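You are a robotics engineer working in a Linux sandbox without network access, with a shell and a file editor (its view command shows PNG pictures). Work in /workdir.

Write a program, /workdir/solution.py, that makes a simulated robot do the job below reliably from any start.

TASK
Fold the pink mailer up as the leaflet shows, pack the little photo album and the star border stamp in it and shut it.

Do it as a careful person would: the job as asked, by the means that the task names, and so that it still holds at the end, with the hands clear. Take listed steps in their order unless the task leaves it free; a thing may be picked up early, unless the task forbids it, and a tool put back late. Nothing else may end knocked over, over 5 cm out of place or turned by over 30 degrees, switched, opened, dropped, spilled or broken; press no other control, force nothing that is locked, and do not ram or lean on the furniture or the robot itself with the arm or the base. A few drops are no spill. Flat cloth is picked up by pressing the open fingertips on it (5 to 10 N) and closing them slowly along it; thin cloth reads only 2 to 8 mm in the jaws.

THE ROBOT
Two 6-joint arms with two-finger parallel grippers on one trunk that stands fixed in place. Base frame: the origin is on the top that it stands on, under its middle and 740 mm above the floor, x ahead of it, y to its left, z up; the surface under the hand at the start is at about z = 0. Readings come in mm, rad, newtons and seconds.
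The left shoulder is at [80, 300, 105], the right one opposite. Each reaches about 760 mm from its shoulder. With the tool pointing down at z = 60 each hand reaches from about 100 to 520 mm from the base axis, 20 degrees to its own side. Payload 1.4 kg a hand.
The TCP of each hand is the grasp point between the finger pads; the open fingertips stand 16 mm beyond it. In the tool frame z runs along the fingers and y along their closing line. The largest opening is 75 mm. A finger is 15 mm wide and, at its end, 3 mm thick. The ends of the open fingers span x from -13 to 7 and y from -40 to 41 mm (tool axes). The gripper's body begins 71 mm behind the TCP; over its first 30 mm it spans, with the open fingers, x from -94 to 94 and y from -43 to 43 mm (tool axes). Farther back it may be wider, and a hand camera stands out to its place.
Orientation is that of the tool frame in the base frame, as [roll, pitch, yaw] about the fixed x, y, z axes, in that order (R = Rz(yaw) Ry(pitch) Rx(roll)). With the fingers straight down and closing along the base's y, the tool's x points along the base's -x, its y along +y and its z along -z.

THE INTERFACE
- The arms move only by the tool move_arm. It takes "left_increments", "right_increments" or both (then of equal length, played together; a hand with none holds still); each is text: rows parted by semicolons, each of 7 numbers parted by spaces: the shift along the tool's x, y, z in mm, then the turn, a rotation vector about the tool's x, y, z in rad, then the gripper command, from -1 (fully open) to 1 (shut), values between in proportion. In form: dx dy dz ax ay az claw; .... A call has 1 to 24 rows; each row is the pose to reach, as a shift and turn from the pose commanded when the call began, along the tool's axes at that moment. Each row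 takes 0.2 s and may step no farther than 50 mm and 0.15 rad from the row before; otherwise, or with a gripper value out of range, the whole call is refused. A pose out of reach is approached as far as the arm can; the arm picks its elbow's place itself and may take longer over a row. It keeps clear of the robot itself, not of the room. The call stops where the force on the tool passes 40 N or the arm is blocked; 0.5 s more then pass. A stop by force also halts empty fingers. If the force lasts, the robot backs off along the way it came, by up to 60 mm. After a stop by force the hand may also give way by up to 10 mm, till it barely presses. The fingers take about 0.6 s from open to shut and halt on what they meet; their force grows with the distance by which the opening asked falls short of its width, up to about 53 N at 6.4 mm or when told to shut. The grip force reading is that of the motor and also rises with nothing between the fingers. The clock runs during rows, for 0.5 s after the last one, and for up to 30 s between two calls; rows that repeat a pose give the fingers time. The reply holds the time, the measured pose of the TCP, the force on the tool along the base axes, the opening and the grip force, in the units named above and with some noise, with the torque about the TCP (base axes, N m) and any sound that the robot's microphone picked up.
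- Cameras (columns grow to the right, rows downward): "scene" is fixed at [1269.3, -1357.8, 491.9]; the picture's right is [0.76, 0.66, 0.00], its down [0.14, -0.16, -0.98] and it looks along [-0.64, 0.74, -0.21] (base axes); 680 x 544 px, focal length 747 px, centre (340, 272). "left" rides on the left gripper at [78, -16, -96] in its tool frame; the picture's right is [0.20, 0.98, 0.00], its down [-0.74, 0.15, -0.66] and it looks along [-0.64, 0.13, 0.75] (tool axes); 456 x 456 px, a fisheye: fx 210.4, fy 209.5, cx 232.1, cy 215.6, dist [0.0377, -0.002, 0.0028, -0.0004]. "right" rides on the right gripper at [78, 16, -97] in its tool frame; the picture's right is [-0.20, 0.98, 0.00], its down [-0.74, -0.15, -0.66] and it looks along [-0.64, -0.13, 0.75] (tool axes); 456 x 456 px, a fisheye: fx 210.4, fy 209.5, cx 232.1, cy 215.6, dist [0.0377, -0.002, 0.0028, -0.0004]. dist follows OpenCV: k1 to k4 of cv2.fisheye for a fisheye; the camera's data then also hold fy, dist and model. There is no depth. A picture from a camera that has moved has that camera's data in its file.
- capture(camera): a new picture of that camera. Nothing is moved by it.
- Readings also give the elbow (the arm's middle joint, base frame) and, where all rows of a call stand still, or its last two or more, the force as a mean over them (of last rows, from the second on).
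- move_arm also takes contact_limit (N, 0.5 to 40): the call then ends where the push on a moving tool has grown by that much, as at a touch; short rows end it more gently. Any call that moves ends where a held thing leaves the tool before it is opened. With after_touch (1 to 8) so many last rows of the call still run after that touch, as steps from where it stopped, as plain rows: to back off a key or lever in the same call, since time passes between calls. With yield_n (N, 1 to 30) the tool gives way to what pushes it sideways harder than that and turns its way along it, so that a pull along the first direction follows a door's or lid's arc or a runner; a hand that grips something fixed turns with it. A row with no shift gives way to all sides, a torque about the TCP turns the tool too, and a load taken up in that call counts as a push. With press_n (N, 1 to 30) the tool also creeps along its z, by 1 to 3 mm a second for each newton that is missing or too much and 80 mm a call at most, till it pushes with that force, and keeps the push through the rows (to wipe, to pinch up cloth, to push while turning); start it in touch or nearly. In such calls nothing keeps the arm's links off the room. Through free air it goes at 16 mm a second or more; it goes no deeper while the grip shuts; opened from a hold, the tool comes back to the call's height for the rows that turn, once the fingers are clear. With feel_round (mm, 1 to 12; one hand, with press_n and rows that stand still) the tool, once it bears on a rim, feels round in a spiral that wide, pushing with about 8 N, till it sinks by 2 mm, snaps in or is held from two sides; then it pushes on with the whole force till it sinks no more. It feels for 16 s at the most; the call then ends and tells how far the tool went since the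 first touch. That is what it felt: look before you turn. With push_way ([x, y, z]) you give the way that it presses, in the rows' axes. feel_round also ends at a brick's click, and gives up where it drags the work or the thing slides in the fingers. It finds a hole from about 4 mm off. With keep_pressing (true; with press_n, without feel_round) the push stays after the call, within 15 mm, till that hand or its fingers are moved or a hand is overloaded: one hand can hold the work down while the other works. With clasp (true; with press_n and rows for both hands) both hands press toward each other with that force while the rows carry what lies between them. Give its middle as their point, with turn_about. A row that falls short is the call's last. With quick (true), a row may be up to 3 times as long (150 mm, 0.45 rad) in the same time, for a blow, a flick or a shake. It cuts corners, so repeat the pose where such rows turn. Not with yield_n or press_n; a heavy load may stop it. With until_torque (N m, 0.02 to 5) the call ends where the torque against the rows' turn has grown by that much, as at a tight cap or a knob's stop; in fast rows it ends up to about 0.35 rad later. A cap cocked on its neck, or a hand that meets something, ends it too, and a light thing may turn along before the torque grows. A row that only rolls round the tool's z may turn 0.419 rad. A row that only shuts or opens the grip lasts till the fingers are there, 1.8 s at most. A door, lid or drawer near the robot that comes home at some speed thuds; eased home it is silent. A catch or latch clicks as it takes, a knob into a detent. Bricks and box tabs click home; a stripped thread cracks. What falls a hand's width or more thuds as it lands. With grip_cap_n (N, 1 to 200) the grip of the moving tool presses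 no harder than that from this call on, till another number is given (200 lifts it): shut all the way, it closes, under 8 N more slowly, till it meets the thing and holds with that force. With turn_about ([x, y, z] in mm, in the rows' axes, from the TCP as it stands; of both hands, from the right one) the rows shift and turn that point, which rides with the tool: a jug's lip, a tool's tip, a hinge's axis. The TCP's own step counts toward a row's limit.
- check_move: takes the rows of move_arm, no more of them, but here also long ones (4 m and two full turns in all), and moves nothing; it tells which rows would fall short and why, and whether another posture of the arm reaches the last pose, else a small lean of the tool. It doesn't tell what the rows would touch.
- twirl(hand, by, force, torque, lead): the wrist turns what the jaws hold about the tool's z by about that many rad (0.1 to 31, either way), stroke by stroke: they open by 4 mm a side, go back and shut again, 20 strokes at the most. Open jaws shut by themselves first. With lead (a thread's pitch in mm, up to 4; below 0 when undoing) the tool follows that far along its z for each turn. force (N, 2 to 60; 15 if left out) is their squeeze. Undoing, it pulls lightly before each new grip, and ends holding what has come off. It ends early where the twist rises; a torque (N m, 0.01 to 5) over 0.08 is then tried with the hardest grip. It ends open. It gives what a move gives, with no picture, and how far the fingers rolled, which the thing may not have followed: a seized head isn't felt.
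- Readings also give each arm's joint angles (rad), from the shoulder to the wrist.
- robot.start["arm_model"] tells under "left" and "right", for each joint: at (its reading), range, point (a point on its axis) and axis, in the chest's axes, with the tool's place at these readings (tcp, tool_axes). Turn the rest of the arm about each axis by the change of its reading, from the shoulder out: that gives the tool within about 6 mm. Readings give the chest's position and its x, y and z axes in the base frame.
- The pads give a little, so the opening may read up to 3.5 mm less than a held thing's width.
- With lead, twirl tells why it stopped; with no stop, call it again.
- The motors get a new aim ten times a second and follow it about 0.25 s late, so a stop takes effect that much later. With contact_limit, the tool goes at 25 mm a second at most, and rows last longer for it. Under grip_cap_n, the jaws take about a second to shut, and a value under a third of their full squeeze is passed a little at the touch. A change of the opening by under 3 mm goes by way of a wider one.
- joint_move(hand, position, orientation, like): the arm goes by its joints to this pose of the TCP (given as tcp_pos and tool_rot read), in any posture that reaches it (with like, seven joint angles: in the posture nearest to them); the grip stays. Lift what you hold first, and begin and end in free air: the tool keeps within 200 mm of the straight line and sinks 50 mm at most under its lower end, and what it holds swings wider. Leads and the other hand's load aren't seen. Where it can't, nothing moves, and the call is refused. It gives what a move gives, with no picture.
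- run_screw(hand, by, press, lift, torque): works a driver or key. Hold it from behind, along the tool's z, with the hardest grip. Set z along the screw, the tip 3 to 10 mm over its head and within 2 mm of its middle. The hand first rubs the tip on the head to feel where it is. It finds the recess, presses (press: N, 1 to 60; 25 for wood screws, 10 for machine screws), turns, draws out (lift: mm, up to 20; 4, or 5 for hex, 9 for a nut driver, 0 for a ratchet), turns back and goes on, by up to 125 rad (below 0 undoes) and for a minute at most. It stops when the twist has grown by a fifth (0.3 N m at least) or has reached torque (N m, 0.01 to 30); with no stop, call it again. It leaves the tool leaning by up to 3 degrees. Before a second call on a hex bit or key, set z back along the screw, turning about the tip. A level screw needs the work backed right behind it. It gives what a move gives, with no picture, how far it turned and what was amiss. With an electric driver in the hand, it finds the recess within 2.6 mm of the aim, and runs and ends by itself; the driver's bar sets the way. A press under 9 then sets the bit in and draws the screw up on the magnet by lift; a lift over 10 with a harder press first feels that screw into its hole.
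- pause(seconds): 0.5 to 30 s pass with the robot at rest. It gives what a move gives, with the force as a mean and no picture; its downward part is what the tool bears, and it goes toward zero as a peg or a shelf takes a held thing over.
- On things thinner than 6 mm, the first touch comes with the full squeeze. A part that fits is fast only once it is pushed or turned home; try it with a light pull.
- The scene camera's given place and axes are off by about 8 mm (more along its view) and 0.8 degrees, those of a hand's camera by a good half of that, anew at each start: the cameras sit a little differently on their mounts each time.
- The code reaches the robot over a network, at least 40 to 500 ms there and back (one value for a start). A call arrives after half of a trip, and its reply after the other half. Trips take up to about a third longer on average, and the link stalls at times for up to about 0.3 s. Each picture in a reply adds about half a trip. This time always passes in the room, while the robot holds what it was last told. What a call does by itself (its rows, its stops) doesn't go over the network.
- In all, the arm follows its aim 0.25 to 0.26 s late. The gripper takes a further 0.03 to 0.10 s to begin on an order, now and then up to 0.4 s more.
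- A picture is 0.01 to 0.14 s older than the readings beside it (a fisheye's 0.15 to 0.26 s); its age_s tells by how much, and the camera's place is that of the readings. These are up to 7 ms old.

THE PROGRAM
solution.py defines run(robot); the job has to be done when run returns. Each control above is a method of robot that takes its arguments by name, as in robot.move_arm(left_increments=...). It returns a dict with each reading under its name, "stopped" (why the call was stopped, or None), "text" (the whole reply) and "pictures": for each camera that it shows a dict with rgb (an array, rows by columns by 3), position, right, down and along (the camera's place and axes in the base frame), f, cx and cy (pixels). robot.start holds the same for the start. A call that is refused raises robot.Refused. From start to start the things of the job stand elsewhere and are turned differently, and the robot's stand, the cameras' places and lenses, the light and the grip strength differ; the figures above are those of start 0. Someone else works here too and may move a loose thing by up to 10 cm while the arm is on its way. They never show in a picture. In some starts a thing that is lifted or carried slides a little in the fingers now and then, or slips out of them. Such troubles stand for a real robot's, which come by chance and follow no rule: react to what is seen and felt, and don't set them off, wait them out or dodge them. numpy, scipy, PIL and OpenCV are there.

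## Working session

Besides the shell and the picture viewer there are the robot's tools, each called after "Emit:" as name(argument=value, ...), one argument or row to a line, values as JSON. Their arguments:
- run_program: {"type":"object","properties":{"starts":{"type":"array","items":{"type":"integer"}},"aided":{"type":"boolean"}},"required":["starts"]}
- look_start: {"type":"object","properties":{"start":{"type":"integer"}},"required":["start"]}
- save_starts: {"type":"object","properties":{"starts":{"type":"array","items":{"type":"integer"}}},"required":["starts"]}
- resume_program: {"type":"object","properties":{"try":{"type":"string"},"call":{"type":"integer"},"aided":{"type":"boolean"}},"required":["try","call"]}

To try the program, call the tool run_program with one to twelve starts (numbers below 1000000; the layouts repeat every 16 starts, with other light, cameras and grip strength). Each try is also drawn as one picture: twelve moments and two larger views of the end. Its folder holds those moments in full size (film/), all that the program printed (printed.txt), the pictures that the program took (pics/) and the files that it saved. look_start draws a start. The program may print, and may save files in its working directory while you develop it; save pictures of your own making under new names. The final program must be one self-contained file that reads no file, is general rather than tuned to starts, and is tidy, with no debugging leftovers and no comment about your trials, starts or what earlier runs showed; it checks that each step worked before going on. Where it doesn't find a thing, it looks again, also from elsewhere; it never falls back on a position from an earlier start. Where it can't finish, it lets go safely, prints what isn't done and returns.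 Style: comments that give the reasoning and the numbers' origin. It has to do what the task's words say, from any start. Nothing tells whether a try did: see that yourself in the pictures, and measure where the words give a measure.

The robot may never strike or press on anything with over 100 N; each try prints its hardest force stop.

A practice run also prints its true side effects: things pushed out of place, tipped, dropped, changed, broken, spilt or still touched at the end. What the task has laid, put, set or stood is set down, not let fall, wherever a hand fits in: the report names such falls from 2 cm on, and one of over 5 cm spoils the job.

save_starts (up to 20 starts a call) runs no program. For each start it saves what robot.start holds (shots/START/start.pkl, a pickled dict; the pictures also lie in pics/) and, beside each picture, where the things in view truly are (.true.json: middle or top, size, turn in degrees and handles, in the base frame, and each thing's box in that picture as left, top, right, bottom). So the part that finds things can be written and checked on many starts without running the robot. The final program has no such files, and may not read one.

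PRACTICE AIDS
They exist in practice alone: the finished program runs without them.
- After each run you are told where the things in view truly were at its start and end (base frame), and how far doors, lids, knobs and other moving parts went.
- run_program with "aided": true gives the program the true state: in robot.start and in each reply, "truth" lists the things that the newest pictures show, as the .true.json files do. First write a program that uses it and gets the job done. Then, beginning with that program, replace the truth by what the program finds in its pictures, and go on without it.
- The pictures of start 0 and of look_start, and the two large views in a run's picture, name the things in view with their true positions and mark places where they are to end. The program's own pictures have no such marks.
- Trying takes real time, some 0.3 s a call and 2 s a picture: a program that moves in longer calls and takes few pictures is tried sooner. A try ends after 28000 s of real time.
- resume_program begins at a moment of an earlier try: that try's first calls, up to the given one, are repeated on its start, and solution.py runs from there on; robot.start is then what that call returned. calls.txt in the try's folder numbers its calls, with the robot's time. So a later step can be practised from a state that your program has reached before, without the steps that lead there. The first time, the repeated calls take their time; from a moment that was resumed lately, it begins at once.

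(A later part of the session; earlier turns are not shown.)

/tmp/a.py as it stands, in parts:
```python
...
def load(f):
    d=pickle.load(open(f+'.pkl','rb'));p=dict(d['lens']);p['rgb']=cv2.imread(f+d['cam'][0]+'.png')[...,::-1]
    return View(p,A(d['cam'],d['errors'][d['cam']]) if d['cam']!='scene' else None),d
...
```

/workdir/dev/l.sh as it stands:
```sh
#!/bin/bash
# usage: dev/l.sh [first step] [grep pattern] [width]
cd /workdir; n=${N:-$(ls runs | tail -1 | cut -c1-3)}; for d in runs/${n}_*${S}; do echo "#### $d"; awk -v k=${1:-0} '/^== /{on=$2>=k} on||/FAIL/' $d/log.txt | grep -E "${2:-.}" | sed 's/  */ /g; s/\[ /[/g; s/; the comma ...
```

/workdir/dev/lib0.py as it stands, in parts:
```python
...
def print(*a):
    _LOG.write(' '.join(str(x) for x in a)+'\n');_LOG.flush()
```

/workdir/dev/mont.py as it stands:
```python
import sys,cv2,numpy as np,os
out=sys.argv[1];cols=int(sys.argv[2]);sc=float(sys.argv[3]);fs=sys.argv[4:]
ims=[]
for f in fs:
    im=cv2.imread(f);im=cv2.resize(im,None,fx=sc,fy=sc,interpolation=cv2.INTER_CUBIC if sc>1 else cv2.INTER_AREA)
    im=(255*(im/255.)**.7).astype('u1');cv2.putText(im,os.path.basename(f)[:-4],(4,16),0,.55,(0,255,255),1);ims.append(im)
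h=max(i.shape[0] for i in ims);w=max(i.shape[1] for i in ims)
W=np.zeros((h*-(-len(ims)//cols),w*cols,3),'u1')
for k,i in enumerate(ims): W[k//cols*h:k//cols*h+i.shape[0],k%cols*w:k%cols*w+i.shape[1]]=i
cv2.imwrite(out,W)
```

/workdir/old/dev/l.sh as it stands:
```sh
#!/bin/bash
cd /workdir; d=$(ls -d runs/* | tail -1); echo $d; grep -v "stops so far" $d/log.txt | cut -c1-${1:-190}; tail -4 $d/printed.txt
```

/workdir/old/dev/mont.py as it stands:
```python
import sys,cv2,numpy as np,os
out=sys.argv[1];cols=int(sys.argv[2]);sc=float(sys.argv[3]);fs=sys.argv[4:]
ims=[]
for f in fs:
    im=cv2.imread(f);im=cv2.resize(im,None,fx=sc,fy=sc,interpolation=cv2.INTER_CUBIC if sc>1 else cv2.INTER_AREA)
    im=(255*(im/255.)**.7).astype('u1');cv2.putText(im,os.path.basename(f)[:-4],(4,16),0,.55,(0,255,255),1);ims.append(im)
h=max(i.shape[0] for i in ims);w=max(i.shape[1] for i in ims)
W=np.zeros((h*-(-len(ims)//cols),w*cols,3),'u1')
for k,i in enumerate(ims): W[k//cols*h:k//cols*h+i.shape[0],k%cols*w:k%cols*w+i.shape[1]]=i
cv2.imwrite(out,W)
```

```bash
cd /workdir && cat src/a_core.py src/b_robot.py src/g_job.py
```

```text
"""Fold the pink mailer, pack the photo album and the stamp in it, and shut it.

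The order is the leaflet's: front and back walls, ears, side walls with their inner walls rolled
over till the tabs click, then the two things, then the lid's wings and flap, and the lid.

The arms' readings are off by more than the work allows, so each arm is first calibrated against
the flat blank. From then on the mailer is a model of hinged panels, which is fitted to the hand
cameras' pictures before and after each step.

Lengths are in mm, forces in N, and angles in degrees but for the joints' and the rows' (rad). The
mailer's frame lies on the table in the middle of its base: x to the front wall, y to the left.
A place is x, y and a turn about z. Points at the mailer follow from the panels' sizes in PANELS,
with room added for the fingers, the gripper and its camera.
"""
import re
from contextlib import suppress

import cv2
import numpy as np
from scipy.ndimage import map_coordinates
from scipy.optimize import least_squares
from scipy.spatial.transform import Rotation

HANDS = ("left", "right")
SIDE = {"left": 1, "right": -1}


class Failed(Exception):
    """A step did not work."""


class Stopped(Failed):
    """The force on a hand has ended a move."""


class Blocked(Failed):
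    """An arm has met the room. Another try would only meet it again."""


# ---------------------------------------------------------------- geometry

def vec(*values):
    return np.array(values, float)


def unit(vectors):
    return vectors / (np.linalg.norm(vectors, axis=-1, keepdims=True) + 1e-9)


def dot(a, b):
    return (a * b).sum(-1)


def turn(vector):
    """Rotation matrix of a rotation vector in rad."""
    return cv2.Rodrigues(np.asarray(vector, float))[0]


def turn_of(matrix):
    return Rotation.from_matrix(matrix).as_rotvec()


def rx(degrees):
    return turn([np.radians(degrees), 0, 0])


def ry(degrees):
    return turn([0, np.radians(degrees), 0])


def rz(degrees):
    return turn([0, 0, np.radians(degrees)])


def sin(degrees):
    return np.sin(np.radians(degrees))


def cos(degrees):
    return np.cos(np.radians(degrees))


def nearest_rotation(matrix):
    u, _, v = np.linalg.svd(matrix)
    return u @ v


# The tool's axes with the fingers straight down, closing along y.
DOWN = np.diag([-1.0, 1.0, -1.0])


# ---------------------------------------------------------------- the arms

# Lengths between the joint axes, and the joints' ranges, as robot.start["arm_model"] gives them.
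ARM_FOOT, SHOULDER_OUT, SHOULDER_UP = vec(60, 300, 0), 20.0, 105.0
UPPER_ARM, FOREARM, FOREARM_BEND, WRIST_LINK = 264.0, 252.3, 0.2402, 74.0
WRIST_TO_TCP = vec(44.2, 0, 166.3)
JOINT_LOW = vec(-2.583, -1.535, 0.035, -1.535, 0.035, -2.059)
JOINT_HIGH = vec(3.019, 2.059, 3.054, 1.535, 3.106, 2.059)
# All poses below are those of the middle of the fingers' end, 16 mm beyond the TCP.
TCP_TO_TIP = vec(0, 0, 16)


def forward(side, q):
    """Fingertip position and tool axes at six joint angles."""
    plane = turn([0, 0, -side * q[0]])
    slopes = vec(q[1], q[1] + q[2] - FOREARM_BEND, q[1] + q[2] + q[3])
    lengths = vec(UPPER_ARM, FOREARM, WRIST_LINK)
    wrist = ARM_FOOT * (1, side, 1) + plane @ vec(
        SHOULDER_OUT + lengths @ np.sin(slopes), 0, SHOULDER_UP + lengths @ np.cos(slopes))
    axes = (plane @ turn([0, slopes[2] - np.pi, 0]) @ turn([side * (q[4] - np.pi / 2), 0, 0])
            @ turn([0, 0, side * q[5]]) @ DOWN)
    return wrist + axes @ (WRIST_TO_TCP + TCP_TO_TIP), axes


def inverse(side, tip, axes):
    """Joint angles, elbow up, for a fingertip pose; out of reach the arm is stretched."""
    wrist = tip - axes @ (WRIST_TO_TCP + TCP_TO_TIP) - ARM_FOOT * (1, side, 1)
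    bearing = np.arctan2(wrist[1], wrist[0])
    local = turn([0, 0, -bearing]) @ axes @ DOWN
    pitch = np.arctan2(local[0, 2], local[2, 2]) + np.pi
    lean, roll = -np.arcsin(local[1, 2]), np.arctan2(local[1, 0], local[1, 1])
    out = np.hypot(*wrist[:2]) - SHOULDER_OUT - WRIST_LINK * np.sin(pitch)
    up = wrist[2] - SHOULDER_UP - WRIST_LINK * np.cos(pitch)
    bend = np.arccos(np.clip((out ** 2 + up ** 2 - UPPER_ARM ** 2 - FOREARM ** 2)
                             / (2 * UPPER_ARM * FOREARM), -1, 1))
    shoulder = np.arctan2(out, up) - np.arctan2(FOREARM * np.sin(bend), UPPER_ARM + FOREARM * np.cos(bend))
    elbow = bend + FOREARM_BEND
    return vec(-side * bearing, shoulder, elbow, pitch - shoulder - elbow, np.pi / 2 + side * lean, side * roll)


def gravity_load(side, q):
    """Rough torque of the arm's weight on each joint in N m; the joints give in proportion."""
    def energy(a):
        slopes = vec(a[1], a[1] + a[2] - FOREARM_BEND, a[1] + a[2] + a[3])
        # Weight times lever of all that each link carries, for links of about 1 kg each.
        return vec(7.8, 4.7, 1.05) @ np.cos(slopes) + 0.5 * forward(side, a)[1][2, 2]
    return np.array([(energy(q) - energy(q + step)) / 1e-4 for step in 1e-4 * np.eye(6)])


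# The hand cameras as the interface gives them: place from the fingertip, and right, down, along.
CAMERA_PLACE = {"left": vec(78, -16.3, -112.7), "right": vec(78, 16.3, -112.3)}
CAMERA_AXES = {hand: nearest_rotation(np.array([[side * 0.203, 0.979, 0], [-0.739, side * 0.153, -0.656],
                                                [-0.643, side * 0.133, 0.754]]).T)
               for hand, side in SIDE.items()}
# A finger ends in a chisel edge from tool x = -6 (heel) to 7 (toe, on the camera's side).
TOE = vec(7, 0, 0)
WIDE = 75.0
# Joint stiffness in N m per rad, from the readings' torque against the lag behind the command.
STIFFNESS = vec(350, 400, 350, 14, 13.5, 10)


def pushing(side, tip, axes, force):
    """The pose to command so that the fingertip, held at this pose, pushes with this force."""
    q = inverse(side, tip, axes)
    torque = [(forward(side, q + step)[0] - forward(side, q - step)[0]) @ force / 0.2 for step in 1e-4 * np.eye(6)]
    return forward(side, q + torque / STIFFNESS)


# The interface's limits for a row, in mm and rad, less what a turn adds to the TCP's step.
LONGEST_ROW = 46, 0.145


def in_steps(begin, way, step, swing):
    """A way through poses (fingertip, tool axes, opening), cut into steps of at most so many mm and rad."""
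    rows = [begin]
    for end in way:
        tip, axes, opening = rows[-1]
        shift, twist, grip = end[0] - tip, turn_of(end[1] @ axes.T), end[2] - opening
        count = np.ceil(max(np.linalg.norm(shift) / step, np.linalg.norm(twist) / swing, abs(grip) / 25, 1) - 0.01)
        rows += [(tip + part * shift, turn(part * twist) @ axes, opening + part * grip)
                 for part in np.arange(1, count + 1) / count]
    return rows[1:]


# ---------------------------------------------------------------- pictures and moves

# Pink has more red than its green and blue call for; white, grey, wood and tan have not.
PINK = np.float32([1, -1.7, 0.7])


class View:
    """A hand camera's picture, with the place and axes at which that camera truly is."""

    def __init__(self, picture, arm):
        self.lens, self.arm = picture, arm
        self.rgb = cv2.GaussianBlur(np.asarray(picture["rgb"], np.float32), (0, 0), 0.6)
        self.bright = self.rgb.mean(2)
        self.pink = self.rgb @ PINK
        # Dark pixels are the robot's own parts or lie outside the picture, and so tell nothing.
        lit = self.bright > 0.42 * np.percentile(self.bright, 95)
        self.votes = np.where(self.pink > 0.2 * self.bright + 3, 1.0, -1.0 * lit)
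        camera = nearest_rotation(np.stack([picture[key] for key in ("right", "down", "along")], 1))
        axes = camera @ CAMERA_AXES[arm.name].T
        self.read = vec(*picture["position"]) - axes @ CAMERA_PLACE[arm.name], axes
        tip, axes = arm.true_pose(*self.read)
        self.place, self.axes = tip + axes @ arm.camera_place, axes @ arm.camera_axes

    def shifted(self, shift):
        """The camera's place and axes, moved by three angles and three lengths."""
        if shift is None:
            return self.place, self.axes
        return self.place + shift[3:], turn(np.radians(shift[:3])) @ self.axes

    def pixels(self, points, shift=None):
        """Where points show, by OpenCV's fisheye model."""
        (place, axes), lens = self.shifted(shift), self.lens
        x, y, z = np.moveaxis((points - place) @ axes, -1, 0)
        aside = np.hypot(x, y) + 1e-9
        angle = np.arctan2(aside, z)
        scale = angle * np.polyval([*lens["dist"][::-1], 1], angle ** 2) / aside
        return np.stack([lens["cx"] + lens["f"] * scale * x, lens["cy"] + lens["fy"] * scale * y], -1)

    def from_above(self, xs, ys, z):
        """The picture as a top view of the plane at this height."""
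        grid = np.stack([*np.meshgrid(xs, ys, indexing="ij"), np.full((len(xs), len(ys)), float(z))], -1)
        pixels = self.pixels(grid).astype(np.float32)
        return cv2.remap(self.rgb, pixels[..., 0], pixels[..., 1], cv2.INTER_LINEAR)


def sample(layer, pixels):
    return map_coordinates(layer, [pixels[..., 1], pixels[..., 0]], order=1)


def number_after(words, text, otherwise):
    found = re.search(words + r"s? (\d+)", text)
    return int(found[1]) if found else otherwise


class Link:
    """The robot, its newest readings and the number of clicks that it has heard."""

    def __init__(self, robot):
        self.robot, self.readings, self.clicks, self.arms = robot, dict(robot.start), 0, []

    def call(self, control, **arguments):
        try:
            reply = getattr(self.robot, control)(**arguments)
        except self.robot.Refused as refusal:
            raise Failed("the robot refused a move: %s" % refusal)
        self.readings.update(reply)
        self.clicks += "".join(re.findall("heard:.*", reply["text"])).count("click")
        return reply


class Arm:
    """Turns readings into true poses, and moves along true poses: (fingertip, tool axes, opening)."""

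    def __init__(self, link, name):
        self.link, self.name, self.side = link, name, SIDE[name]
        link.arms.append(self)
        self.set_errors(np.zeros(18))
        # Rows count from the commanded pose, which is known exactly only after a joint move.
        self.sent, self.exact, self.opening = self.read(), False, np.clip(self.gap(), 0, WIDE)

    def set_errors(self, errors):
        """Joint offsets (degrees), give (degrees per N m), camera turn (degrees) and shift (mm)."""
        self.errors, self.offset, self.give = errors, np.radians(errors[:6]), np.radians(errors[6:12])
        self.camera_axes = turn(np.radians(errors[12:15])) @ CAMERA_AXES[self.name]
        self.camera_place = CAMERA_PLACE[self.name] + errors[15:18]

    def true_pose(self, tip, axes):
        """Where the fingertip truly is at a pose that was read or commanded."""
        q = inverse(self.side, tip, axes)
        return forward(self.side, q + self.offset + self.give * gravity_load(self.side, q))

    def command_for(self, tip, axes):
        """The reverse of true_pose, kept just inside the joints' ranges."""
        q = inverse(self.side, tip, axes)
        q = q - self.offset - self.give * gravity_load(self.side, q)
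        return forward(self.side, np.clip(q, JOINT_LOW + 0.02, JOINT_HIGH - 0.02))

    def reading(self, what):
        return self.link.readings[self.name + "_" + what]

    def read(self):
        axes = Rotation.from_euler("xyz", self.reading("tool_rot")).as_matrix()
        return vec(*self.reading("tcp_pos")) + axes @ TCP_TO_TIP, axes

    def pose(self):
        return self.true_pose(*self.read())

    def aim(self):
        return self.true_pose(*self.sent)

    def gap(self):
        return self.reading("opening")

    def picture(self):
        return View(self.link.call("capture", camera=self.name)["pictures"][self.name], self)

    def commands(self, way):
        return [(*self.command_for(tip, axes), opening) for tip, axes, opening in way]

    def move(self, *way, step=35.0, swing=0.13, rest=0, **options):
        """Go through the poses in rows of at most step mm and swing rad, then rest for so many rows."""
        rows = self.commands(in_steps((*self.aim(), self.opening), [*way, *[way[-1]] * rest], step, swing))
        while rows:
            rows = in_steps((*self.sent, self.opening), rows, *LONGEST_ROW)
            rows = rows[self.play(rows[:24], options):]

    def increments(self, rows):
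        """Commanded poses as the rows of move_arm."""
        origin, frame = self.sent
        lines, twist = [], np.zeros(3)
        for tip, axes, opening in rows:
            # Past half a turn, the rotation vector has to go on the way that it began.
            short = turn_of(frame.T @ axes)
            twist = min((short, short - 2 * np.pi * unit(short)), key=lambda option: np.linalg.norm(option - twist))
            row = *frame.T @ (tip - axes @ TCP_TO_TIP - origin) + TCP_TO_TIP, *twist
            lines.append(" ".join("%.5f" % value for value in (*row, np.clip(1 - 2 * opening / WIDE, -1, 1))))
        return {self.name + "_increments": "; ".join(lines)}

    def play(self, rows, options):
        """Send commanded poses and tell how many of them are done."""
        reply = self.link.call("move_arm", **self.increments(rows), **options)
        text, done = reply["text"], len(rows)
        self.sent, unsure = rows[-1][:2], []
        if reply["stopped"]:
            # A stop sets the commanded poses of both arms to their measured ones.
            done, unsure = number_after("stopped in row", text, done + 1) - 1, self.link.arms
        elif "out of reach" in text:
            done, unsure = number_after("as far as the arm can: row", text, done), [self]
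        for arm in unsure:
            arm.sent, arm.exact = arm.read(), False
        done = np.clip(done, 1, len(rows))
        self.opening = rows[done - 1][2]
        # Card that only brushes past both fingers counts as a held thing that has left them.
        if reply["stopped"] and "held thing left" not in text:
            failure = Blocked if "on something outside" in text else Stopped
            raise failure("a move was " + reply["stopped"].split(";")[0])
        # The ways through free air have this much room for a pose that the arm doesn't quite reach.
        if number_after("short by", text, 0) > 14:
            raise Failed("a pose is out of the %s hand's reach" % self.name)
        return done

    def arc(self, tip, axes, opening):
        """A way to this pose on which the joints turn evenly, so that it leads round the arm's foot."""
        begin, end = inverse(self.side, *self.aim()), inverse(self.side, tip, axes)
        count = int(np.clip(abs(end - begin).max() / 0.2, 0, 20)) + 2
        poses = [forward(self.side, q) for q in np.linspace(begin, end, count)[:-1]] + [(tip, axes)]
        heights = np.linspace(poses[0][0][2], tip[2], count)
        return [(vec(*tip[:2], z), axes, opening) for (tip, axes), z in zip(poses, heights)][1:]

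    def reaches(self, *way):
        reply = self.link.call("check_move", **self.increments(self.commands(way)))
        return "every row is in reach" in reply["text"]

    def travel(self, tip, axes, opening):
        """Go to a pose in free air and come to rest there."""
        if np.linalg.norm(tip - self.aim()[0]) > 1:
            self.move(*self.arc(tip, axes, opening), step=44, swing=0.14, rest=2)
        if not self.exact:
            tip, axes = self.sent
            self.link.call("joint_move", hand=self.name, position=(tip - axes @ TCP_TO_TIP).tolist(),
                           orientation=Rotation.from_matrix(axes).as_euler("xyz").tolist())
            self.exact = True

    def feel_down(self, depth):
        """Sink by up to this depth till the fingers bear on something, and tell the fingertip's height there."""
        tip, axes = self.aim()
        idle = self.reading("contact_force")[2]
        for sunk in np.arange(3, depth, 3):
            self.move((tip - (0, 0, sunk), axes, self.opening))
            force, height = self.reading("contact_force")[2] - idle, self.pose()[0][2]
            # Friction alone can read as such a force, but it doesn't hold the hand above its aim.
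            if force > 6 and height > tip[2] - sunk + 1.5:
                # The links bend by 0.13 mm for each newton, which the motors don't read.
                return height + 0.13 * force
        raise Failed("the %s hand felt no table" % self.name)


# ---------------------------------------------------------------- hands at the mailer

# Poses at the mailer are written for the left hand in the mailer's frame; the right one mirrors them.

def across(tilt=0, lean=0):
    """Fingers that close along y, the hand tilted to its own side and leaning to the front (degrees)."""
    return rx(-tilt) @ ry(lean) @ DOWN


def along(tilt=0, lean=0):
    """The same for fingers that close along x; the camera is then on the hand's own side."""
    return ry(lean) @ rx(-tilt) @ rz(-90) @ DOWN


def rear_pad(opening):
    """The end of the rear (or, across, of the inner) finger in tool axes."""
    return vec(0, -opening / 2, 0)


# Two places to look from, clear of the standing lid and of a hand on the front wall, and one to wait at.
OUTLOOKS = (((20, 85, 130), along(20)), ((25, 45, 185), along(22)))
WAITING = (20, 228, 140), along(30)
BESIDE = ((30, 150, 130), along(30)), WAITING
# The base frame as a place, and the place for the mailer at which both arms reach all that they must.
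BASE, HOME = vec(0, 0, 0), vec(280, 0, 0)


class Hand(Arm):
    def __init__(self, job, name):
        super().__init__(job.link, name)
        self.job, self.mirror = job, np.diag([1.0, self.side, 1.0])
        # The axes with which it pins the mailer to the table by the front wall, if it does.
        self.hold = None

    def at(self, point, axes, opening=0, part=(0, 0, 0), push=None, where=None):
        """The pose that has this part of the tool at this point, pushing with this force."""
        where = self.job.where if where is None else where
        frame = rz(where[2]) @ self.mirror
        pose = vec(*where[:2], 0) + frame @ (point - axes @ part), frame @ axes @ self.mirror
        return (*(pose if push is None else pushing(self.side, *pose, frame @ push)), opening)

    def local(self):
        """Where the hand is, as point and axes for at()."""
        (tip, axes), frame = self.pose(), rz(self.job.where[2]) @ self.mirror
        return frame.T @ (tip - vec(*self.job.where[:2], 0)), frame.T @ axes @ self.mirror

    def wait(self):
        self.travel(*self.at(*WAITING, where=HOME))

    def withdraw(self, opening=40):
        """Stop pushing, open, and back out along the fingers."""
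        tip, axes = self.pose()
        self.move((tip, axes, self.opening), (tip, axes, opening), (tip - 85 * axes[:, 2], axes, opening),
                  grip_cap_n=200)

    def check_pinch(self, what):
        # The pads give a little, so the 3 mm card reads less than that.
        if not 0.8 < self.gap() < 5:
            raise Failed("%s isn't between the fingers" % what)

    def bear_on(self, point, axes, opening, force):
        """From just above this point, feel for the card with the toes and press on it."""
        self.move(self.at(vec(*point) + (0, 0, 9), axes, opening, TOE), step=25)
        tip, _ = self.aim()
        sunk = tip[2] - self.feel_down(30) + 2
        self.move(self.at(vec(*point) + (0, 0, 9 - sunk), axes, opening, TOE, (0, 0, -force)), step=5)

    def carry(self, where):
        """Take the pinched mailer to another place, just clear of the table."""
        point, axes = self.local()
        self.move(self.at(point + (0, 0, 6), axes), self.at(point + (0, 0, 6), axes, where=where),
                  self.at(point, axes, where=where), step=15, swing=0.06)
        self.job.where = where


class Job:
    """What is known of the mailer and the things to pack."""

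    def __init__(self, robot):
        self.link = Link(robot)
        self.hands = self.left, self.right = [Hand(self, name) for name in HANDS]
        self.left.other, self.right.other = self.right, self.left
        # The mailer's place, the y at which it lay at first, and its creases' angles.
        self.where, self.middle, self.angles = None, None, {}
        # The sides whose inner wall has been rolled over, and those whose tabs have clicked.
        self.rolled, self.locked = set(), set()
        # The things' places on the table, and the turn of those that have been carried over the mailer's wall.
        self.places, self.brought = {}, {}

    def nearer_hand(self, y):
        return self.left if y > 0 else self.right

    def inside(self, place):
        """A place in the mailer's frame."""
        return rz(-self.where[2]) @ (place - self.where)

    def dwell(self, seconds):
        self.link.call("pause", seconds=seconds)

    def look(self, hand, unknown, doubt=25, outlooks=OUTLOOKS):
        """Measure the mailer's place and the unknown angles, each within its range."""
        for span in (doubt, 120):
            for outlook in outlooks:
                hand.travel(*hand.at(*outlook))
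                where, angles, support = fit_mailer(hand.picture(), self.where, self.angles, unknown, span)
                # At 0.4, seven in ten of the borders' points lie on an end of the pink.
                if support > 0.4:
                    self.where, self.angles = where, angles
                    return angles
        raise Failed("the mailer doesn't look as it should")
```

```bash
cd /workdir && ls runs/063_start38 runs/063_start38/film | head -80; sed -n 405,435p runs/063_start38/calls.txt | cut -c1-220; cat dev/dbg.py
```

```text
runs/063_start38:
calls.txt
film
film.png
log.txt
mark_1.pkl
mark_10.pkl
mark_11.pkl
mark_12.pkl
mark_2.pkl
mark_3.pkl
mark_4.pkl
mark_5.pkl
mark_6.pkl
mark_7.pkl
mark_8.pkl
mark_9.pkl
pics
printed.txt
solution.py
v005.pkl
v005l.png
v006.pkl
v006r.png
v009.pkl
v009l.png
v011.pkl
v011l.png
v013.pkl
v013l.png
v015.pkl
v015l.png
v017.pkl
v017l.png
v021.pkl
v021r.png
v023.pkl
v023r.png
v025.pkl
v025r.png
v027.pkl
v027r.png
v029.pkl
v029r.png
v034.pkl
v034r.png
v038.pkl
v038l.png
v041.pkl
v041l.png
v044.pkl
v044l.png
v065.pkl
v065r.png
v076.pkl
v076r.png
v086.pkl
v086r.png
v096.pkl
v096r.png
v099.pkl
v099l.png
v101.pkl
v101l.png
v103.pkl
v103l.png
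v105.pkl
v105l.png
v107.pkl
v107l.png
v109.pkl
v109l.png
v111.pkl
v111l.png
v113.pkl
v113l.png
v115.pkl
v115l.png
v117.pkl
v117l.png
405 791.6 s move_arm
406 792.8 s move_arm
407 793.6 s move_arm
408 794.5 s move_arm
409 795.4 s move_arm
410 796.3 s move_arm
411 797.2 s move_arm
412 801.7 s move_arm
413 804.0 s move_arm
414 808.3 s move_arm
415 810.2 s move_arm
416 810.4 s capture
417 812.6 s move_arm
418 816.9 s move_arm
419 817.1 s capture
420 818.1 s check_move
421 821.0 s move_arm
422 821.2 s capture
423 821.6 s check_move
424 822.9 s move_arm
425 823.1 s capture
426 824.5 s move_arm
427 826.1 s move_arm
428 829.8 s move_arm
429 830.7 s joint_move
430 832.0 s move_arm
431 832.8 s joint_move
432 833.0 s capture
433 833.3 s capture
434 833.6 s capture

import pickle,time,sys,base64,traceback,zlib
np.set_printoptions(precision=1,suppress=True,linewidth=200)
_LOG=open('log.txt','w')
def log(*a):
    _LOG.write(' '.join(str(x) for x in a)+'\n');_LOG.flush()
NAMES={'front wall':'front','back wall':'back','lid':'lid','tuck flap':'flap'}
SHORT={'front':'F','back':'B','lid':'L','flap':'f'}
for _s,_t in(('right',1),('left',-1)):
    for _n,_k,_z in(('inner wall','inner','in'),('wall top','top','top'),('outer wall','outer','out'),('front ear','front ear','fe'),('back ear','back ear','be'),('lid wing','wing','w')):
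        NAMES[_s+' '+_n]=(_k,_t);SHORT[_k,_t]=_z+'+-'[_t<0]
class D: n=0;where=None;tilt=0;ang={};items={};job=None;view=None
_call=Link.call
def call(s,control,**a):
    D.n+=1
    try: r=_call(s,control,**a)
    except Failed as e: log('   [%d] REFUSED'%D.n,e);raise
    for t in r.get('truth') or []:
        if t['name']=='pink mailer': D.where=vec(*t['centre'][:2],t['yaw']-90);D.tilt=t['tilt']
        elif 'now' in t and t['name'][12:] in NAMES: D.ang[NAMES[t['name'][12:]]]=t['now']
        elif t['name'][-5:] in('album','stamp') and 'centre' in t: D.items[t['name'][-5:]]=(*t['centre'],t['yaw'],t['tilt'])
    for l in r['text'].split('\n'):
        if not l.startswith(('left_','right_','time','chest','taken','truth','every row')) and 'joints allow' not in l and 'stops so far' not in l: log('   [%d]'%D.n,l[:170])
    if control=='move_arm':
        F={h.name[0]:vec(*h.reading('contact_force')) for h in D.job.hands}
        if max(map(np.linalg.norm,F.values()))>D.big:
            f=sys._getframe()
            while f.f_code.co_name in('call','play','travel','move','g'): f=f.f_back
            log('   [%d] BIG'%D.n,f.f_code.co_name,f.f_lineno,*[x for k,v in F.items() for x in(k,v.round())])
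    if control=='capture':
        c=a['camera'];p=r['pictures'][c];cv2.imwrite('v%03d%s.png'%(D.n,c[0]),p['rgb'][...,::-1]);J=D.job
        f=sys._getframe();st=[]
        while f: st.append(f.f_code.co_name);f=f.f_back
        pickle.dump(dict(lens={k:x for k,x in p.items() if k!='rgb'},cam=c,where=D.where,tilt=D.tilt,ang=dict(D.ang),items=dict(D.items),errors={h.name:h.errors for h in J.hands},poses={h.name:(*h.pose(),h.gap()) for h in J.hands},prior=(J.where,dict(J.angles)),stack=st,tag=getattr(D,'tag',None)),open('v%03d.pkl'%D.n,'wb'))
    elif control=='move_arm' and D.trace:
        f=sys._getframe()
        while f.f_code.co_name in('call','play','travel','move','g'): f=f.f_back
        h=D.job.left if 'left_increments' in a else D.job.right
        if f.f_code.co_name in D.trace:
            D.tag='t';s.call('capture',camera=h.name);M=(rz(D.job.where[2])@h.mirror).T
            log('[%d]'%D.n,f.f_code.co_name[:9],h.name[0],h.local()[0].round(),'F',(M@h.reading('contact_force')).round(),'g%.0f'%h.gap(),(D.where+D.bias).round(),'tilt %d'%D.tilt if D.tilt>1 else '',angs(D.ang,[k for k in D.ang if abs(D.ang[k]-D.last.get(k,0))>1]));D.last.update({k:v for k,v in D.ang.items() if abs(v-D.last.get(k,0))>1});D.tag=None
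    return r
D.trace=();D.big=27;D.last={}
Link.call=call
def angs(a,keys=None): return ' '.join('%s=%.0f'%(SHORT[k],x) for k,x in sorted(a.items(),key=str) if (k in keys if keys is not None else abs(x)>2.5 and not(isinstance(k,tuple) and k[0]!='wing' and abs(x-90)<3.5 and a.get(('outer',k[1]),0)>80)))
def st(h,tag=''):
    M=(rz(D.job.where[2])@h.mirror).T
    log('   [%d]'%D.n,tag,h.name[0],h.local()[0],'err',M@(h.pose()[0]-h.aim()[0]),'F',M@h.reading('contact_force'),'gap',h.gap())
def see(tag,*cams):
    D.tag=tag
    for c in cams: D.job.link.call('capture',camera=getattr(c,'name',c))
    D.tag=None;log('[%d]'%D.n,tag,D.where,'tilt %d'%D.tilt if D.tilt>1 else '',angs(D.ang))
def wrap(name,after,owner=None):
    f=getattr(owner,name) if owner else globals()[name]
    def g(*a,**k):
        r=f(*a,**k);after(r,*a,**k);return r
    g.__name__=name
    setattr(owner,name,g) if owner else globals().__setitem__(name,g)
wrap('search_blank',lambda r,*a:log('search',r[0],'%.2f'%r[1],'true',D.where))
wrap('calibrate',lambda r,arms,shots,*a:log('cal',r[0],'true',D.where,'n',len(shots),'miss',r[1].round(0).astype(int),'cam',*[h.errors[15:] for h in arms]))
wrap('search',lambda r,s,*a,**k:log('[%d]'%D.n,s.name,'%.2f'%r[0],r[1],'true',D.items.get(s.name)),Item)
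wrap('feel_down',lambda r,s,*a:st(s,'felt %.1f'%r),Arm)
wrap('choose_grasp',lambda r,*a:r[1] and log('   grasp',r))
wrap('lid_ajar',lambda r,*a:log('ajar',r))
def _fit(r,views,where,angles,unknown,span):
    keys=set(unknown)|{k for k in('front','back') if angles.get(k)}
    log('[%d]'%D.n,'fit',views.arm.name[0],r[0],'s %.2f'%r[2],angs(r[1],keys),*(['| d',r[0]-D.where-D.bias,angs(D.ang,keys)] if D.where is not None else []))
D.bias=np.zeros(3)
wrap('fit_mailer',_fit)
def _bias(r,*a):
    if D.where is not None: D.bias=r[0]-D.where
wrap('calibrate',_bias)
def mark(J,k):
    s=dict(n=D.n,k=k,job={a:b for a,b in J.__dict__.items() if a not in('link','hands','left','right','places','brought')},places={i.name:p for i,p in J.places.items()},
      hands=[{a:b for a,b in h.__dict__.items() if a not in('link','job','other')} for h in J.hands],readings={a:b for a,b in J.link.readings.items() if a not in('pictures','truth','text')},D=(D.where,D.ang,D.items,D.bias))
    pickle.dump(s,open('mark_%d.pkl'%k,'wb'))
def restore(J):
    s=pickle.loads(base64.b64decode(STATE));D.n=s['n'];J.__dict__.update(s['job']);J.places={i:s['places'][i.name] for i in(ALBUM,STAMP) if i.name in s['places']}
    for h,d in zip(J.hands,s['hands']): h.__dict__.update(d);h.exact=h.hold is not None
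    J.link.readings.update(s['readings']);D.where,D.ang,D.items,D.bias=s['D'];return s['k']
def run(robot):
    J=D.job=Job(robot);first=restore(J) if STATE else 0
    for k,(what,step,*args) in enumerate(plan(J)):
        if k<first: continue
        if k: mark(J,k)
        if k>=LAST: break
        log('==',k,step.__name__,*[getattr(a,"name","") for a in args],'call',D.n,'t=%.0f'%J.link.readings['time'])
        try: attempt(J,step,*args) if RETRY else step(J,*args)
        except Exception as e:
            log('FAIL',repr(e),[(t.name,t.lineno) for t in traceback.extract_tb(e.__traceback__)][1:4]);see('end','left','right','scene');return
    see('END t=%.0f'%J.link.readings['time'],'scene');log(D.items)
```

```bash
cd /workdir && for s in 36 33 39 40 44 47; do N=063 S=t$s dev/l.sh 0 '^== (1|2|3|11|12|13) |album|stamp|felt .* gap (7|5|3|4)|left the|held|heard.*thud' 130 | grep -v "^{"; done | head -170
```

```text
#### runs/063_start36
== 1 make_room album call 31 t=54
[33] album 0.86 [277 -199 49] true None
[36] album 0.78 [278 -199 49] true None
[39] album 0.78 [279 -198 49] true None
 [45] felt 2.9 r [-25.4 445.7 2 ] err [-0.8 0.3 2 ] F [-0.7 -0.8 6.9] gap 74.5
 [54] felt 12.6 r [-64.3 536.3 10 ] err [-0.3 0 3.9] F [3 -1.8 19.7] gap 51.7
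== 2 make_room stamp call 57 t=89
[60] stamp 0.85 [159 491 -2] true None
== 3 settle call 62 t=103
== 11 pack album call 336 t=651
[342] album 0.76 [252 -296 0] true None
[345] album 0.82 [250 -295 0] true None
[348] album 0.82 [251 -295 0] true None
 [355] felt 2.8 r [-42.1 294 0.9] err [0 0.1 3.8] F [2.8 -0.6 16.1] gap 74.7
[363] album 0.74 [212 -380 0] true None
[368] album 0.81 [211 -379 -1] true None
[373] album 0.81 [211 -379 -1] true None
 [379] felt 4.4 r [-83.6 377.5 3.5] err [-1 -0.1 3.5] F [2.5 -1 8.2] gap 75.0
 [387] felt 12.8 r [-43.1 297.9 11.4] err [-0.1 1.1 2.4] F [3.6 0.3 9.6] gap 51.5
[392] album 0.81 [250 -299 1] true None
[395] album 0.82 [250 -299 1] true None
 [402] felt 2.9 r [-44.1 297.7 1 ] err [-1.1 -0.3 3.9] F [3.7 -2.1 15.5] gap 74.9
 [413] felt 13.2 r [-2.9 7.1 12 ] err [-1.2 -0.6 3.9] F [1.6 -1.6 9.9] gap 51.5
[416] album 0.79 [281.9 0.2 90.7] true None
== 12 pack stamp call 418 t=753
[424] stamp 0.86 [157 491 177] true None
[427] stamp 0.80 [159 493 177] true None
[430] stamp 0.80 [159 493 178] true None
 [436] felt 4.5 l [-124 494.8 3 ] err [0.3 -0.4 2.9] F [1.3 -1.2 12.1] gap 74.5
 [447] felt 32.9 l [-1.6 7.6 31.6] err [0.3 -0.2 3.5] F [2.1 -2.4 9 ] gap 39.5
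[450] stamp 0.75 [282.3 1 90.6] true None
== 13 fold_wing right call 452 t=802
Trouble: a move was stopped in row 5 (left hand): the force on the tool passed its limit at 40 N (the readings are from after the stop).
Trouble: the album isn't between the fingers.
#### runs/063_start33
== 1 make_room album call 31 t=56
[34] album 0.32 [265 -528 42] true None
[36] album 0.32 [346 476 77] true None
[37] album 0.32 [265 -529 42] true None
[39] album 0.35 [305 119 90] true None
[41] album 0.76 [221 -598 66] true None
== 2 make_room stamp call 42 t=81
[44] stamp 0.67 [181 75 15] true None
[47] stamp 0.77 [184 68 192] true None
[50] stamp 0.79 [184 67 191] true None
 [56] felt 2.5 l [-137 200.2 1.7] err [0.3 -0.9 2 ] F [3.3 -1.6 7.7] gap 74.3
[63] stamp 0.75 [221 153 16] true None
[66] stamp 0.79 [222 147 15] true None
[69] stamp 0.81 [222 147 15] true None
 [76] felt 2.4 l [-119.1 286.1 0.7] err [-1.1 -0.9 4 ] F [0.9 3.9 13.3] gap 74.2
 [85] felt 11.4 l [-124.2 435.8 9.6] err [-0.3 -0.6 3.8] F [1.1 1.3 13.8] gap 39.6
== 3 settle call 88 t=147
 [309] stopped in row 5 (right hand): the held thing left the tool
 [355] stopped in row 5 (left hand): the held thing left the tool
== 11 pack album call 372 t=716
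[379] album 0.32 [262 -525 47] true None
[381] album 0.38 [306 -197 0] true None
[382] album 0.32 [262 -525 47] true None
[384] album 0.36 [298 152 90] true None
[386] album 0.76 [222 -602 67] true None
[390] album 0.78 [225 -598 68] true None
[393] album 0.77 [225 -598 68] true None
 [401] felt 0.1 r [-51.4 583.9 -1.5] err [-0.3 -0.6 4.4] F [0.3 3.6 13.2] gap 74.6
 [413] felt 11.9 r [-2.2 8 10.8] err [-0.2 0.1 2.8] F [1 -1.8 8.2] gap 51.4
[416] album 0.80 [272.1 -5.2 270.7] true None
== 12 pack stamp call 418 t=791
[424] stamp 0.81 [250 292 0] true None
[426] stamp 0.81 [249 292 0] true None
 [433] felt 2.0 l [-32 295.5 0.1] err [-1.1 -0.6 3 ] F [2.3 -2.6 15.5] gap 74.4
 [444] felt 32.8 l [-2 7.5 31.6] err [-0.3 0 3.4] F [1.6 -2.4 8.9] gap 39.5
[447] stamp 0.71 [274.8 -3.3 -89.5] true None
== 13 fold_wing right call 449 t=833
 [495] stopped in row 4 (right hand): the held thing left the tool
Trouble: the stamp isn't between the fingers.
#### runs/063_start39
== 1 make_room album call 31 t=55
[33] album 0.85 [180 -393 260] true None
== 2 make_room stamp call 34 t=64
[36] stamp 0.88 [188 402 271] true None
== 3 settle call 37 t=74
== 11 pack album call 309 t=610
[317] album 0.83 [180 -392 261] true None
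[320] album 0.83 [180 -391 262] true None
 [325] felt 5.7 r [-98.2 379.4 4.6] err [0.5 -0.4 1.6] F [2.5 1.9 9.2] gap 74.9
 [336] felt 17.7 r [-2.7 7.8 16.3] err [-0.7 -0.3 5.4] F [2.4 -3.6 13.8] gap 51.8
[339] album 0.76 [278.5 -1.8 90.2] true None
== 12 pack stamp call 341 t=655
[348] stamp 0.87 [187 402 272] true None
[350] stamp 0.87 [187 402 272] true None
 [357] felt 2.6 l [-86.8 398.2 0.6] err [-0.9 0.2 3.6] F [1.2 1.8 16.7] gap 74.3
 [360] stopped in row 9 (left hand): the held thing left the tool
[373] stamp 0.89 [193 390 254] true None
[376] stamp 0.88 [195 389 254] true None
[379] stamp 0.88 [195 389 74] true None
 [386] felt 3.1 l [-81 384.7 0.8] err [-0.5 -0.1 3.8] F [2.7 2.3 19 ] gap 74.4
 [389] stopped in row 9 (left hand): the held thing left the tool
[402] stamp 0.87 [205 376 55] true None
[405] stamp 0.84 [206 375 55] true None
[408] stamp 0.85 [206 374 234] true None
 [415] felt 2.5 l [-73.3 370.6 0.4] err [-1.1 -0.3 3.4] F [1.6 -0.9 17.3] gap 74.6
 [426] felt 32.3 l [-3.1 7.7 31.2] err [-1 -0.4 3.3] F [2.1 -3.9 8.8] gap 39.4
[429] stamp 0.66 [277.7 -0.1 -269.3] true None
== 13 fold_wing right call 431 t=775
 [477] stopped in row 4 (right hand): the held thing left the tool
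Trouble: the stamp isn't between the fingers.
Trouble: the stamp isn't between the fingers.
#### runs/063_start40
== 1 make_room album call 31 t=60
[34] album 0.73 [86 -599 258] true None
== 2 make_room stamp call 36 t=76
[38] stamp 0.78 [243 151 239] true None
[41] stamp 0.81 [249 149 239] true None
[44] stamp 0.82 [249 149 239] true None
 [51] felt 2.9 l [-138.3 240.2 0.9] err [-0.9 -0.9 3.9] F [1.2 -2.5 16.6] gap 74.8
 [60] felt 12.7 l [-201.1 362.9 9.9] err [-0.5 0.7 4 ] F [2.3 1.3 20.4] gap 39.2
== 3 settle call 63 t=119
 [182] stopped in row 2 (left hand): the held thing left the tool
== 11 pack album call 329 t=701
[337] album 0.81 [84 -601 259] true None
[340] album 0.80 [83 -602 259] true None
 [346] felt 4.0 r [-188.7 594.6 3 ] err [1.8 -1.2 3.1] F [0.2 -0.3 8.5] gap 74.4
 [359] felt 10.7 r [-3.2 8.2 9.1] err [-1 -0.1 4.2] F [0.9 -2.5 13.1] gap 51.5
[362] album 0.79 [282.6 -4.2 88.6] true None
== 12 pack stamp call 364 t=759
[370] stamp 0.82 [250 293 0] true None
[372] stamp 0.82 [250 293 0] true None
 [379] felt 2.9 l [-51.4 291.9 0.5] err [-1.4 -0.2 3.5] F [1.9 -2.8 18.3] gap 74.5
 [382] stopped in row 17 (left hand): the held thing left the tool
[394] stamp 0.85 [281 250 127] true None
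[397] stamp 0.80 [284 250 127] true None
[400] stamp 0.80 [284 252 127] true None
 [407] felt 1.7 l [-12.6 259.3 -0.1] err [-0.9 0.3 2.9] F [0.8 -0.8 14.2] gap 74.6
 [410] stopped in row 2 (left hand): the held thing left the tool
[423] stamp 0.85 [283 250 126] true None
[426] stamp 0.80 [285 251 127] true None
[429] stamp 0.80 [285 252 127] true None
 [436] felt 1.7 l [-12.3 259.6 -0.1] err [-1.5 0.9 2.9] F [-1.8 -3.8 14.7] gap 74.4
[444] stamp 0.89 [216 302 126] true None
[447] stamp 0.79 [217 304 127] true None
[450] stamp 0.79 [217 304 127] true None
 [457] felt 2.8 l [-81.5 309.9 1.1] err [-1.8 0.6 4.1] F [-1.4 -2.6 15.6] gap 74.5
 [468] felt 31.9 l [-2.8 6.4 30.7] err [-0.8 -1.6 2.7] F [1.1 -2.8 8.8] gap 39.1
[471] stamp 0.70 [285.5 -2.2 88.8] true None
== 13 fold_wing right call 473 t=924
Trouble: the stamp isn't between the fingers.
Trouble: the stamp isn't between the fingers.
Trouble: the stamp isn't between the fingers.
#### runs/063_start44
== 1 make_room album call 31 t=53
[33] album 0.86 [284 -270 125] true None
[36] album 0.79 [285 -268 125] true None
[39] album 0.79 [285 -267 125] true None
 [46] felt 0.8 r [128.1 326 -0.4] err [-0.9 0.8 2.5] F [-0.2 0.5 10.8] gap 75.1
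 [55] felt 10.1 r [96 367.8 8.7] err [0.3 0.5 2.7] F [1.1 -0.5 10.1] gap 51.7
== 2 make_room stamp call 58 t=88
[61] stamp 0.84 [212 362 24] true None
== 3 settle call 63 t=102
 [202] stopped in row 2 (left hand): the held thing left the tool
 [293] stopped in row 5 (right hand): the held thing left the tool
== 11 pack album call 355 t=672
[362] album 0.80 [250 -297 180] true None
[365] album 0.80 [250 -296 181] true None
 [371] felt 3.3 r [-35.6 295.2 2.1] err [-0.6 0.5 2 ] F [1.8 -0.3 9.5] gap 74.7
 [381] felt 14.9 r [-2.7 7.7 13.8] err [-0.8 -0.1 2.7] F [2.5 -3.8 9.1] gap 51.6
[384] album 0.80 [271.8 1.7 269.8] true None
== 12 pack stamp call 386 t=713
[394] stamp 0.78 [212 358 23] true None
[399] stamp 0.79 [212 358 23] true None
 [405] felt 3.4 l [-65.1 355.6 2.4] err [-0.9 0.1 2.5] F [1.5 -0.4 7.9] gap 75.0
```

```bash
cd /workdir && python3 - <<'E'
import json,glob
for s in range(16):
    f=glob.glob(f'shots/{s}/pics/*scene*.true.json')
    if not f: print(s,'none');continue
    t=json.load(open(f[0]))
    t=t if isinstance(t,list) else t.get('things',t)
    o=[]
    for x in t:
        if 'centre' in x and (x['name']=='pink mailer' or x['name'][-5:] in('album','stamp')): o.append((x['name'][-6:],[round(v) for v in x['centre'][:2]],round(x['yaw'])))
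    print(s,o)
E
cat dev/dry.py; cat src/h_ready.py; for d in runs/0[56]*_start*; do awk -v d=$d '/^== /{k=$2;w=$4} /held thing left/{if(k==1||k==2||k==11||k==12)print d,k,w}' $d/log.txt; done
```

```text
0 [('mailer', [248, -33], 71), (' album', [157, -425], -87), (' stamp', [177, 250], 84)]
1 [('mailer', [255, -159], 79), (' album', [223, -599], 69), (' stamp', [173, 73], 14)]
2 [('mailer', [234, -24], 107), (' album', [291, -365], 150), (' stamp', [289, 268], 61)]
3 [('mailer', [232, 129], 123), (' album', [251, -261], 31), (' stamp', [209, 427], 45)]
4 [('mailer', [256, 240], 93), (' album', [266, -198], 48), (' stamp', [156, 486], 178)]
5 [('mailer', [170, 29], 101), (' album', [253, -409], 131), (' stamp', [274, 353], -29)]
6 [('mailer', [246, -171], 80), (' album', [334, -546], -24), (' stamp', [223, 124], -39)]
7 [('mailer', [187, 49], 111), (' album', [185, -390], -99), (' stamp', [189, 399], -89)]
8 [('mailer', [295, -117], 69), (' album', [102, -598], -101), (' stamp', [251, 150], -120)]
9 [('mailer', [245, 202], 128), (' album', [215, -214], -5), (' stamp', [284, 495], -146)]
10 [('mailer', [304, -202], 99), (' album', [218, -629], -162), (' stamp', [324, 240], 154)]
11 [('mailer', [224, -24], 68), (' album', [201, -413], 134), (' stamp', [283, 299], 151)]
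12 [('mailer', [187, 78], 82), (' album', [278, -270], 125), (' stamp', [216, 357], -156)]
13 [('mailer', [271, 178], 76), (' album', [266, -150], -7), (' stamp', [58, 536], -148)]
14 [('mailer', [237, 231], 73), (' album', [293, -120], 34), (' stamp', [158, 500], 0)]
15 [('mailer', [238, 141], 73), (' album', [134, -119], 152), (' stamp', [252, 544], 62)]
"""Dry run against an ideal robot: usage dry.py blank_y yaw ; prints joint margins and clearances per move."""
import os,sys
exec(open('/workdir/dev/geo.py').read())
YB,YAW=float(sys.argv[1]),float(sys.argv[2]);ONLY=sys.argv[3:] 
class Fake:
    Refused=ZeroDivisionError
    start={h+k:v for h in HANDS for k,v in(('_tcp_pos',[398,298*SIDE[h],130]),('_tool_rot',[3.14,0,3.14]),('_opening',75),('_contact_force',[0,0,0]))}
    def __getattr__(s,k): return lambda **a:{'text':'every row is in reach'}
J=Job(Fake())
Arm.read=lambda s:s.sent
Arm.gap=lambda s:max(2.6,s.opening)
class V: votes=np.zeros((9,9));pixels=lambda s,p:p[:,:2]*0
Arm.picture=lambda s:V()
def feel(s,d): p,R=s.aim();s.sent=(p-(0,0,10),R);return p[2]-10
Arm.feel_down=feel
search_blank=lambda v:(vec(250,YB,YAW),1)
fit_camera=lambda v,w:1
calibrate=lambda a,s,t,w:(w,[0])
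check_held=lambda h,i:0
Item.search=lambda s,v,near=None,*a:(1,vec(250,YB+(330 if s is STAMP else -380),30) if near is None else vec(*near))
SEEN=[]
def seen_inside(j,h,i,f): SEEN.append(i);return [vec(5,22),vec(0,0)][SEEN.count(i)-1]
CNT={};LOW=[]
def fit_mailer(v,w,a,u,span):
    a=dict(a);CNT[STEP]=n=CNT.get(STEP,0)+1;f=STEP[1].__name__
    for k in u:
        if k=='front': a[k]=0 if f=='lift_front' and n==1 else 55 if f in('lift_front','start_back') else 84 if J.locked else 53
        elif k=='back': a[k]=65 if f=='start_back' or f=='crease_back' and n<3 else 86 if J.locked else 82
        elif k in('lid','flap'): a[k]=0 if f!='shut_lid' or n==1 else {'lid':0,'flap':66}[k] if n==3 else 90
        elif k[0] in('outer','top','inner'): a[k]=33 if k[0]=='outer' and n>1 else 0
        elif f=='crease_back': a[k]=0
        else: a[k]=95 if k[0]=='wing' else 86 if n>2 else 0
    return w,a,1
def play(s,rows,options):
    J.link.clicks+=2;worst=near=low=mast=own=(999,);wide=(0,)
    for i,(tip,R,g) in enumerate(rows):
        s.sent=(tip,R);s.opening=g;h=s.name
        if ONLY and STEP[1].__name__ not in ONLY: continue
        worst=min(worst,(*margin(h,tip,R),i))
        if i%2 and i<len(rows)-1: continue
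        S={a.name:shapes(a.name,a.aim()[0]+(float(os.environ.get('DX',0)),0,0),a.aim()[1],a.opening) for a in J.hands}
        near=min(near,min((round(dist(u,v)),a,b,i) for a,u in S['left'].items() for b,v in S['right'].items()))
        low=min(low,min((round(v[:,2].min()),a,i) for a,v in S[h].items() if a[:3]!='fin'))
        mast=min(mast,min((round(dist(v,m)),a,i) for a,v in S[h].items() if a not in('upper','fore','j4') for m in(S[h]['upper'],cyl((60,300*SIDE[h],0),(60,300*SIDE[h],130),45),cyl((-10,0,0),(-10,0,85),55,16),cyl((-10,0,80),(-110,0,500),20))))
        wide=max(wide,max((round(abs(v[:,1]).max()),a,i) for a,v in S[h].items()));LOW.extend(p for v in S[h].values() for p in v if p[2]<30 and STEP[1].__name__ not in('pack','make_room','settle'))
    o=['J%d %.0f @%d'%(worst[1],worst[0],worst[2])] if worst[0]<6 else []
    if near[0]<22: o.append('arms %s'%(near,))
    if low[0]<8: o.append('table %s'%(low,))
    if mast[0]<float(os.environ.get("MAST",28)): o.append('mast %s'%(mast,))
    if wide[0]>(float(os.environ.get('W',398)) if s.side>0 else 500): o.append('wall %s'%(wide,))
    f=sys._getframe()
    while f.f_code.co_name in('play','travel','move','wait','look','withdraw','carry'): f=f.f_back
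    if o: print(' ',STEP[1].__name__,s.name[0],f.f_code.co_name,f.f_lineno,*o,'/%d'%len(rows))
    return 24
Arm.play=play
print('== blank',YB,YAW)
for STEP in plan(J): STEP[1](J,*STEP[2:])
LOW=np.array(LOW)
if len(LOW): print('low:',[(x,int(abs(LOW[abs(LOW[:,0]-x)<=10,1]).max(initial=0))) for x in range(110,420,20)])


# ---------------------------------------------------------------- getting ready

# The postures of the work to come, in which each hand measures its errors against the flat blank.
# The first five are high enough for an arm that isn't calibrated yet.
SIGHTINGS = [((10, 150, 130), along(20)), ((70, 40, 70), along(0, -15)), ((70, 60, 150), across(10, -10)),
             ((20, 110, 100), across(45)), ((60, 160, 80), rz(45) @ across(0, 10)),
             ((0, 85, 45), across(0, 20)), ((-50, 110, 30), across(45)), ((-65, 60, 35), along(20, -30)),
             ((55, 58, 30), along(32)), ((20, 120, 45), along(42)), ((-25, 65, 125), along(42, -4)),
             ((-30, 20, 185), along(30)), ((0, 10, 60), along())]


def find_blank(job):
    """Look down with both hands, and from other places if less than a third of the blank shows."""
    for y in (230, 150, 300):
        for hand in job.hands:
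            hand.travel(*hand.at((300, y, 170), rz((y - 300) / 4) @ across(0, -10), where=BASE))
        where, score = search_blank([hand.picture() for hand in job.hands])
        if score > 0.3:
            return where
    raise Failed("the flat mailer isn't to be seen")


def measure_arms(job, sightings, touch):
    """Calibrate both arms on the flat blank, from poses round the working place."""
    shots, touches = [], []
    for hand in job.hands:
        hand.other.wait()
        views = []
        for sighting in sightings:
            hand.travel(*hand.at(*sighting, where=HOME))
            views.append(hand.picture())
        if touch:
            # Tilted, the finger touches with its toe, and that fixes the camera's distance from it.
            hand.move(hand.at((10, 30, 13), along(10), part=TOE), step=20)
            hand.feel_down(30)
            touches.append(hand.picture())
            hand.move(hand.at((10, 40, 50), along(10)))
        fits = [(view, fit_camera(view, job.where) or fit_camera(view, search_blank([view])[0]))
                for view in views + touches[-1:]]
        fits = [(view, fit) for view, fit in fits if fit]
        if len(fits) < 0.6 * len(views):
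            raise Failed("the blank's outline doesn't show")
        shots += fits
    hand.wait()
    job.where, misses = calibrate(job.hands, shots, touches, job.where)
    if np.percentile(misses, 80) > 6:
        raise Failed("the pictures of the blank don't agree")


def survey(job):
    """Find the blank, and calibrate the arms well enough to pick things up."""
    job.where = find_blank(job)
    job.middle = job.where[1]
    measure_arms(job, SIGHTINGS[:5], touch=False)


def slide_blank(job):
    """Slide the flat blank between the arms under a fingertip, which grips it better than the table does."""
    hand = job.nearer_hand(job.where[1])
    hand.other.wait()
    for _ in range(7):
        job.look(hand, {}, 60)
        # It stays 30 mm short of the working place, so that its front wall is on the table.
        off = HOME[:2] - (30, 0) - job.where[:2]
        if (abs(off) < 22).all():
            return
        hand.move(hand.at((-10, 0, 16), along()), step=25)
        point = vec(-10, 0, hand.feel_down(35) - 4)
        # The finger creeps on the card, so it goes a little farther than the blank has to.
        hand.move(hand.at(point, along(), where=job.where + vec(*off / 0.85, 0)), step=15)
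        job.where = job.where + vec(*off, 0)
        hand.withdraw(0)
    raise Failed("the blank doesn't slide")


def settle(job):
    """Bring the blank to the working place, and calibrate the arms in the postures of the work."""
    slide_blank(job)
    measure_arms(job, SIGHTINGS, touch=True)
runs/055_start23 12 stamp
runs/055_start26 11 album
runs/056_start17 12 stamp
runs/056_start23 12 stamp
runs/056_start28 11 album
runs/056_start31 11 album
runs/057_start21 11 album
runs/058_start35 11 album
runs/058_start35 12 stamp
runs/063_start39 12 stamp
runs/063_start39 12 stamp
runs/063_start40 12 stamp
runs/063_start40 12 stampawk: fatal: cannot open file `runs/059_start0/log.txt' for reading: No such file or directory
```

```bash
cd /workdir && python3 dev/mont.py /tmp/m.png 3 1 runs/063_start38/v404l.png runs/063_start38/v419l.png runs/063_start38/v425l.png
```

```text
(no output)
```

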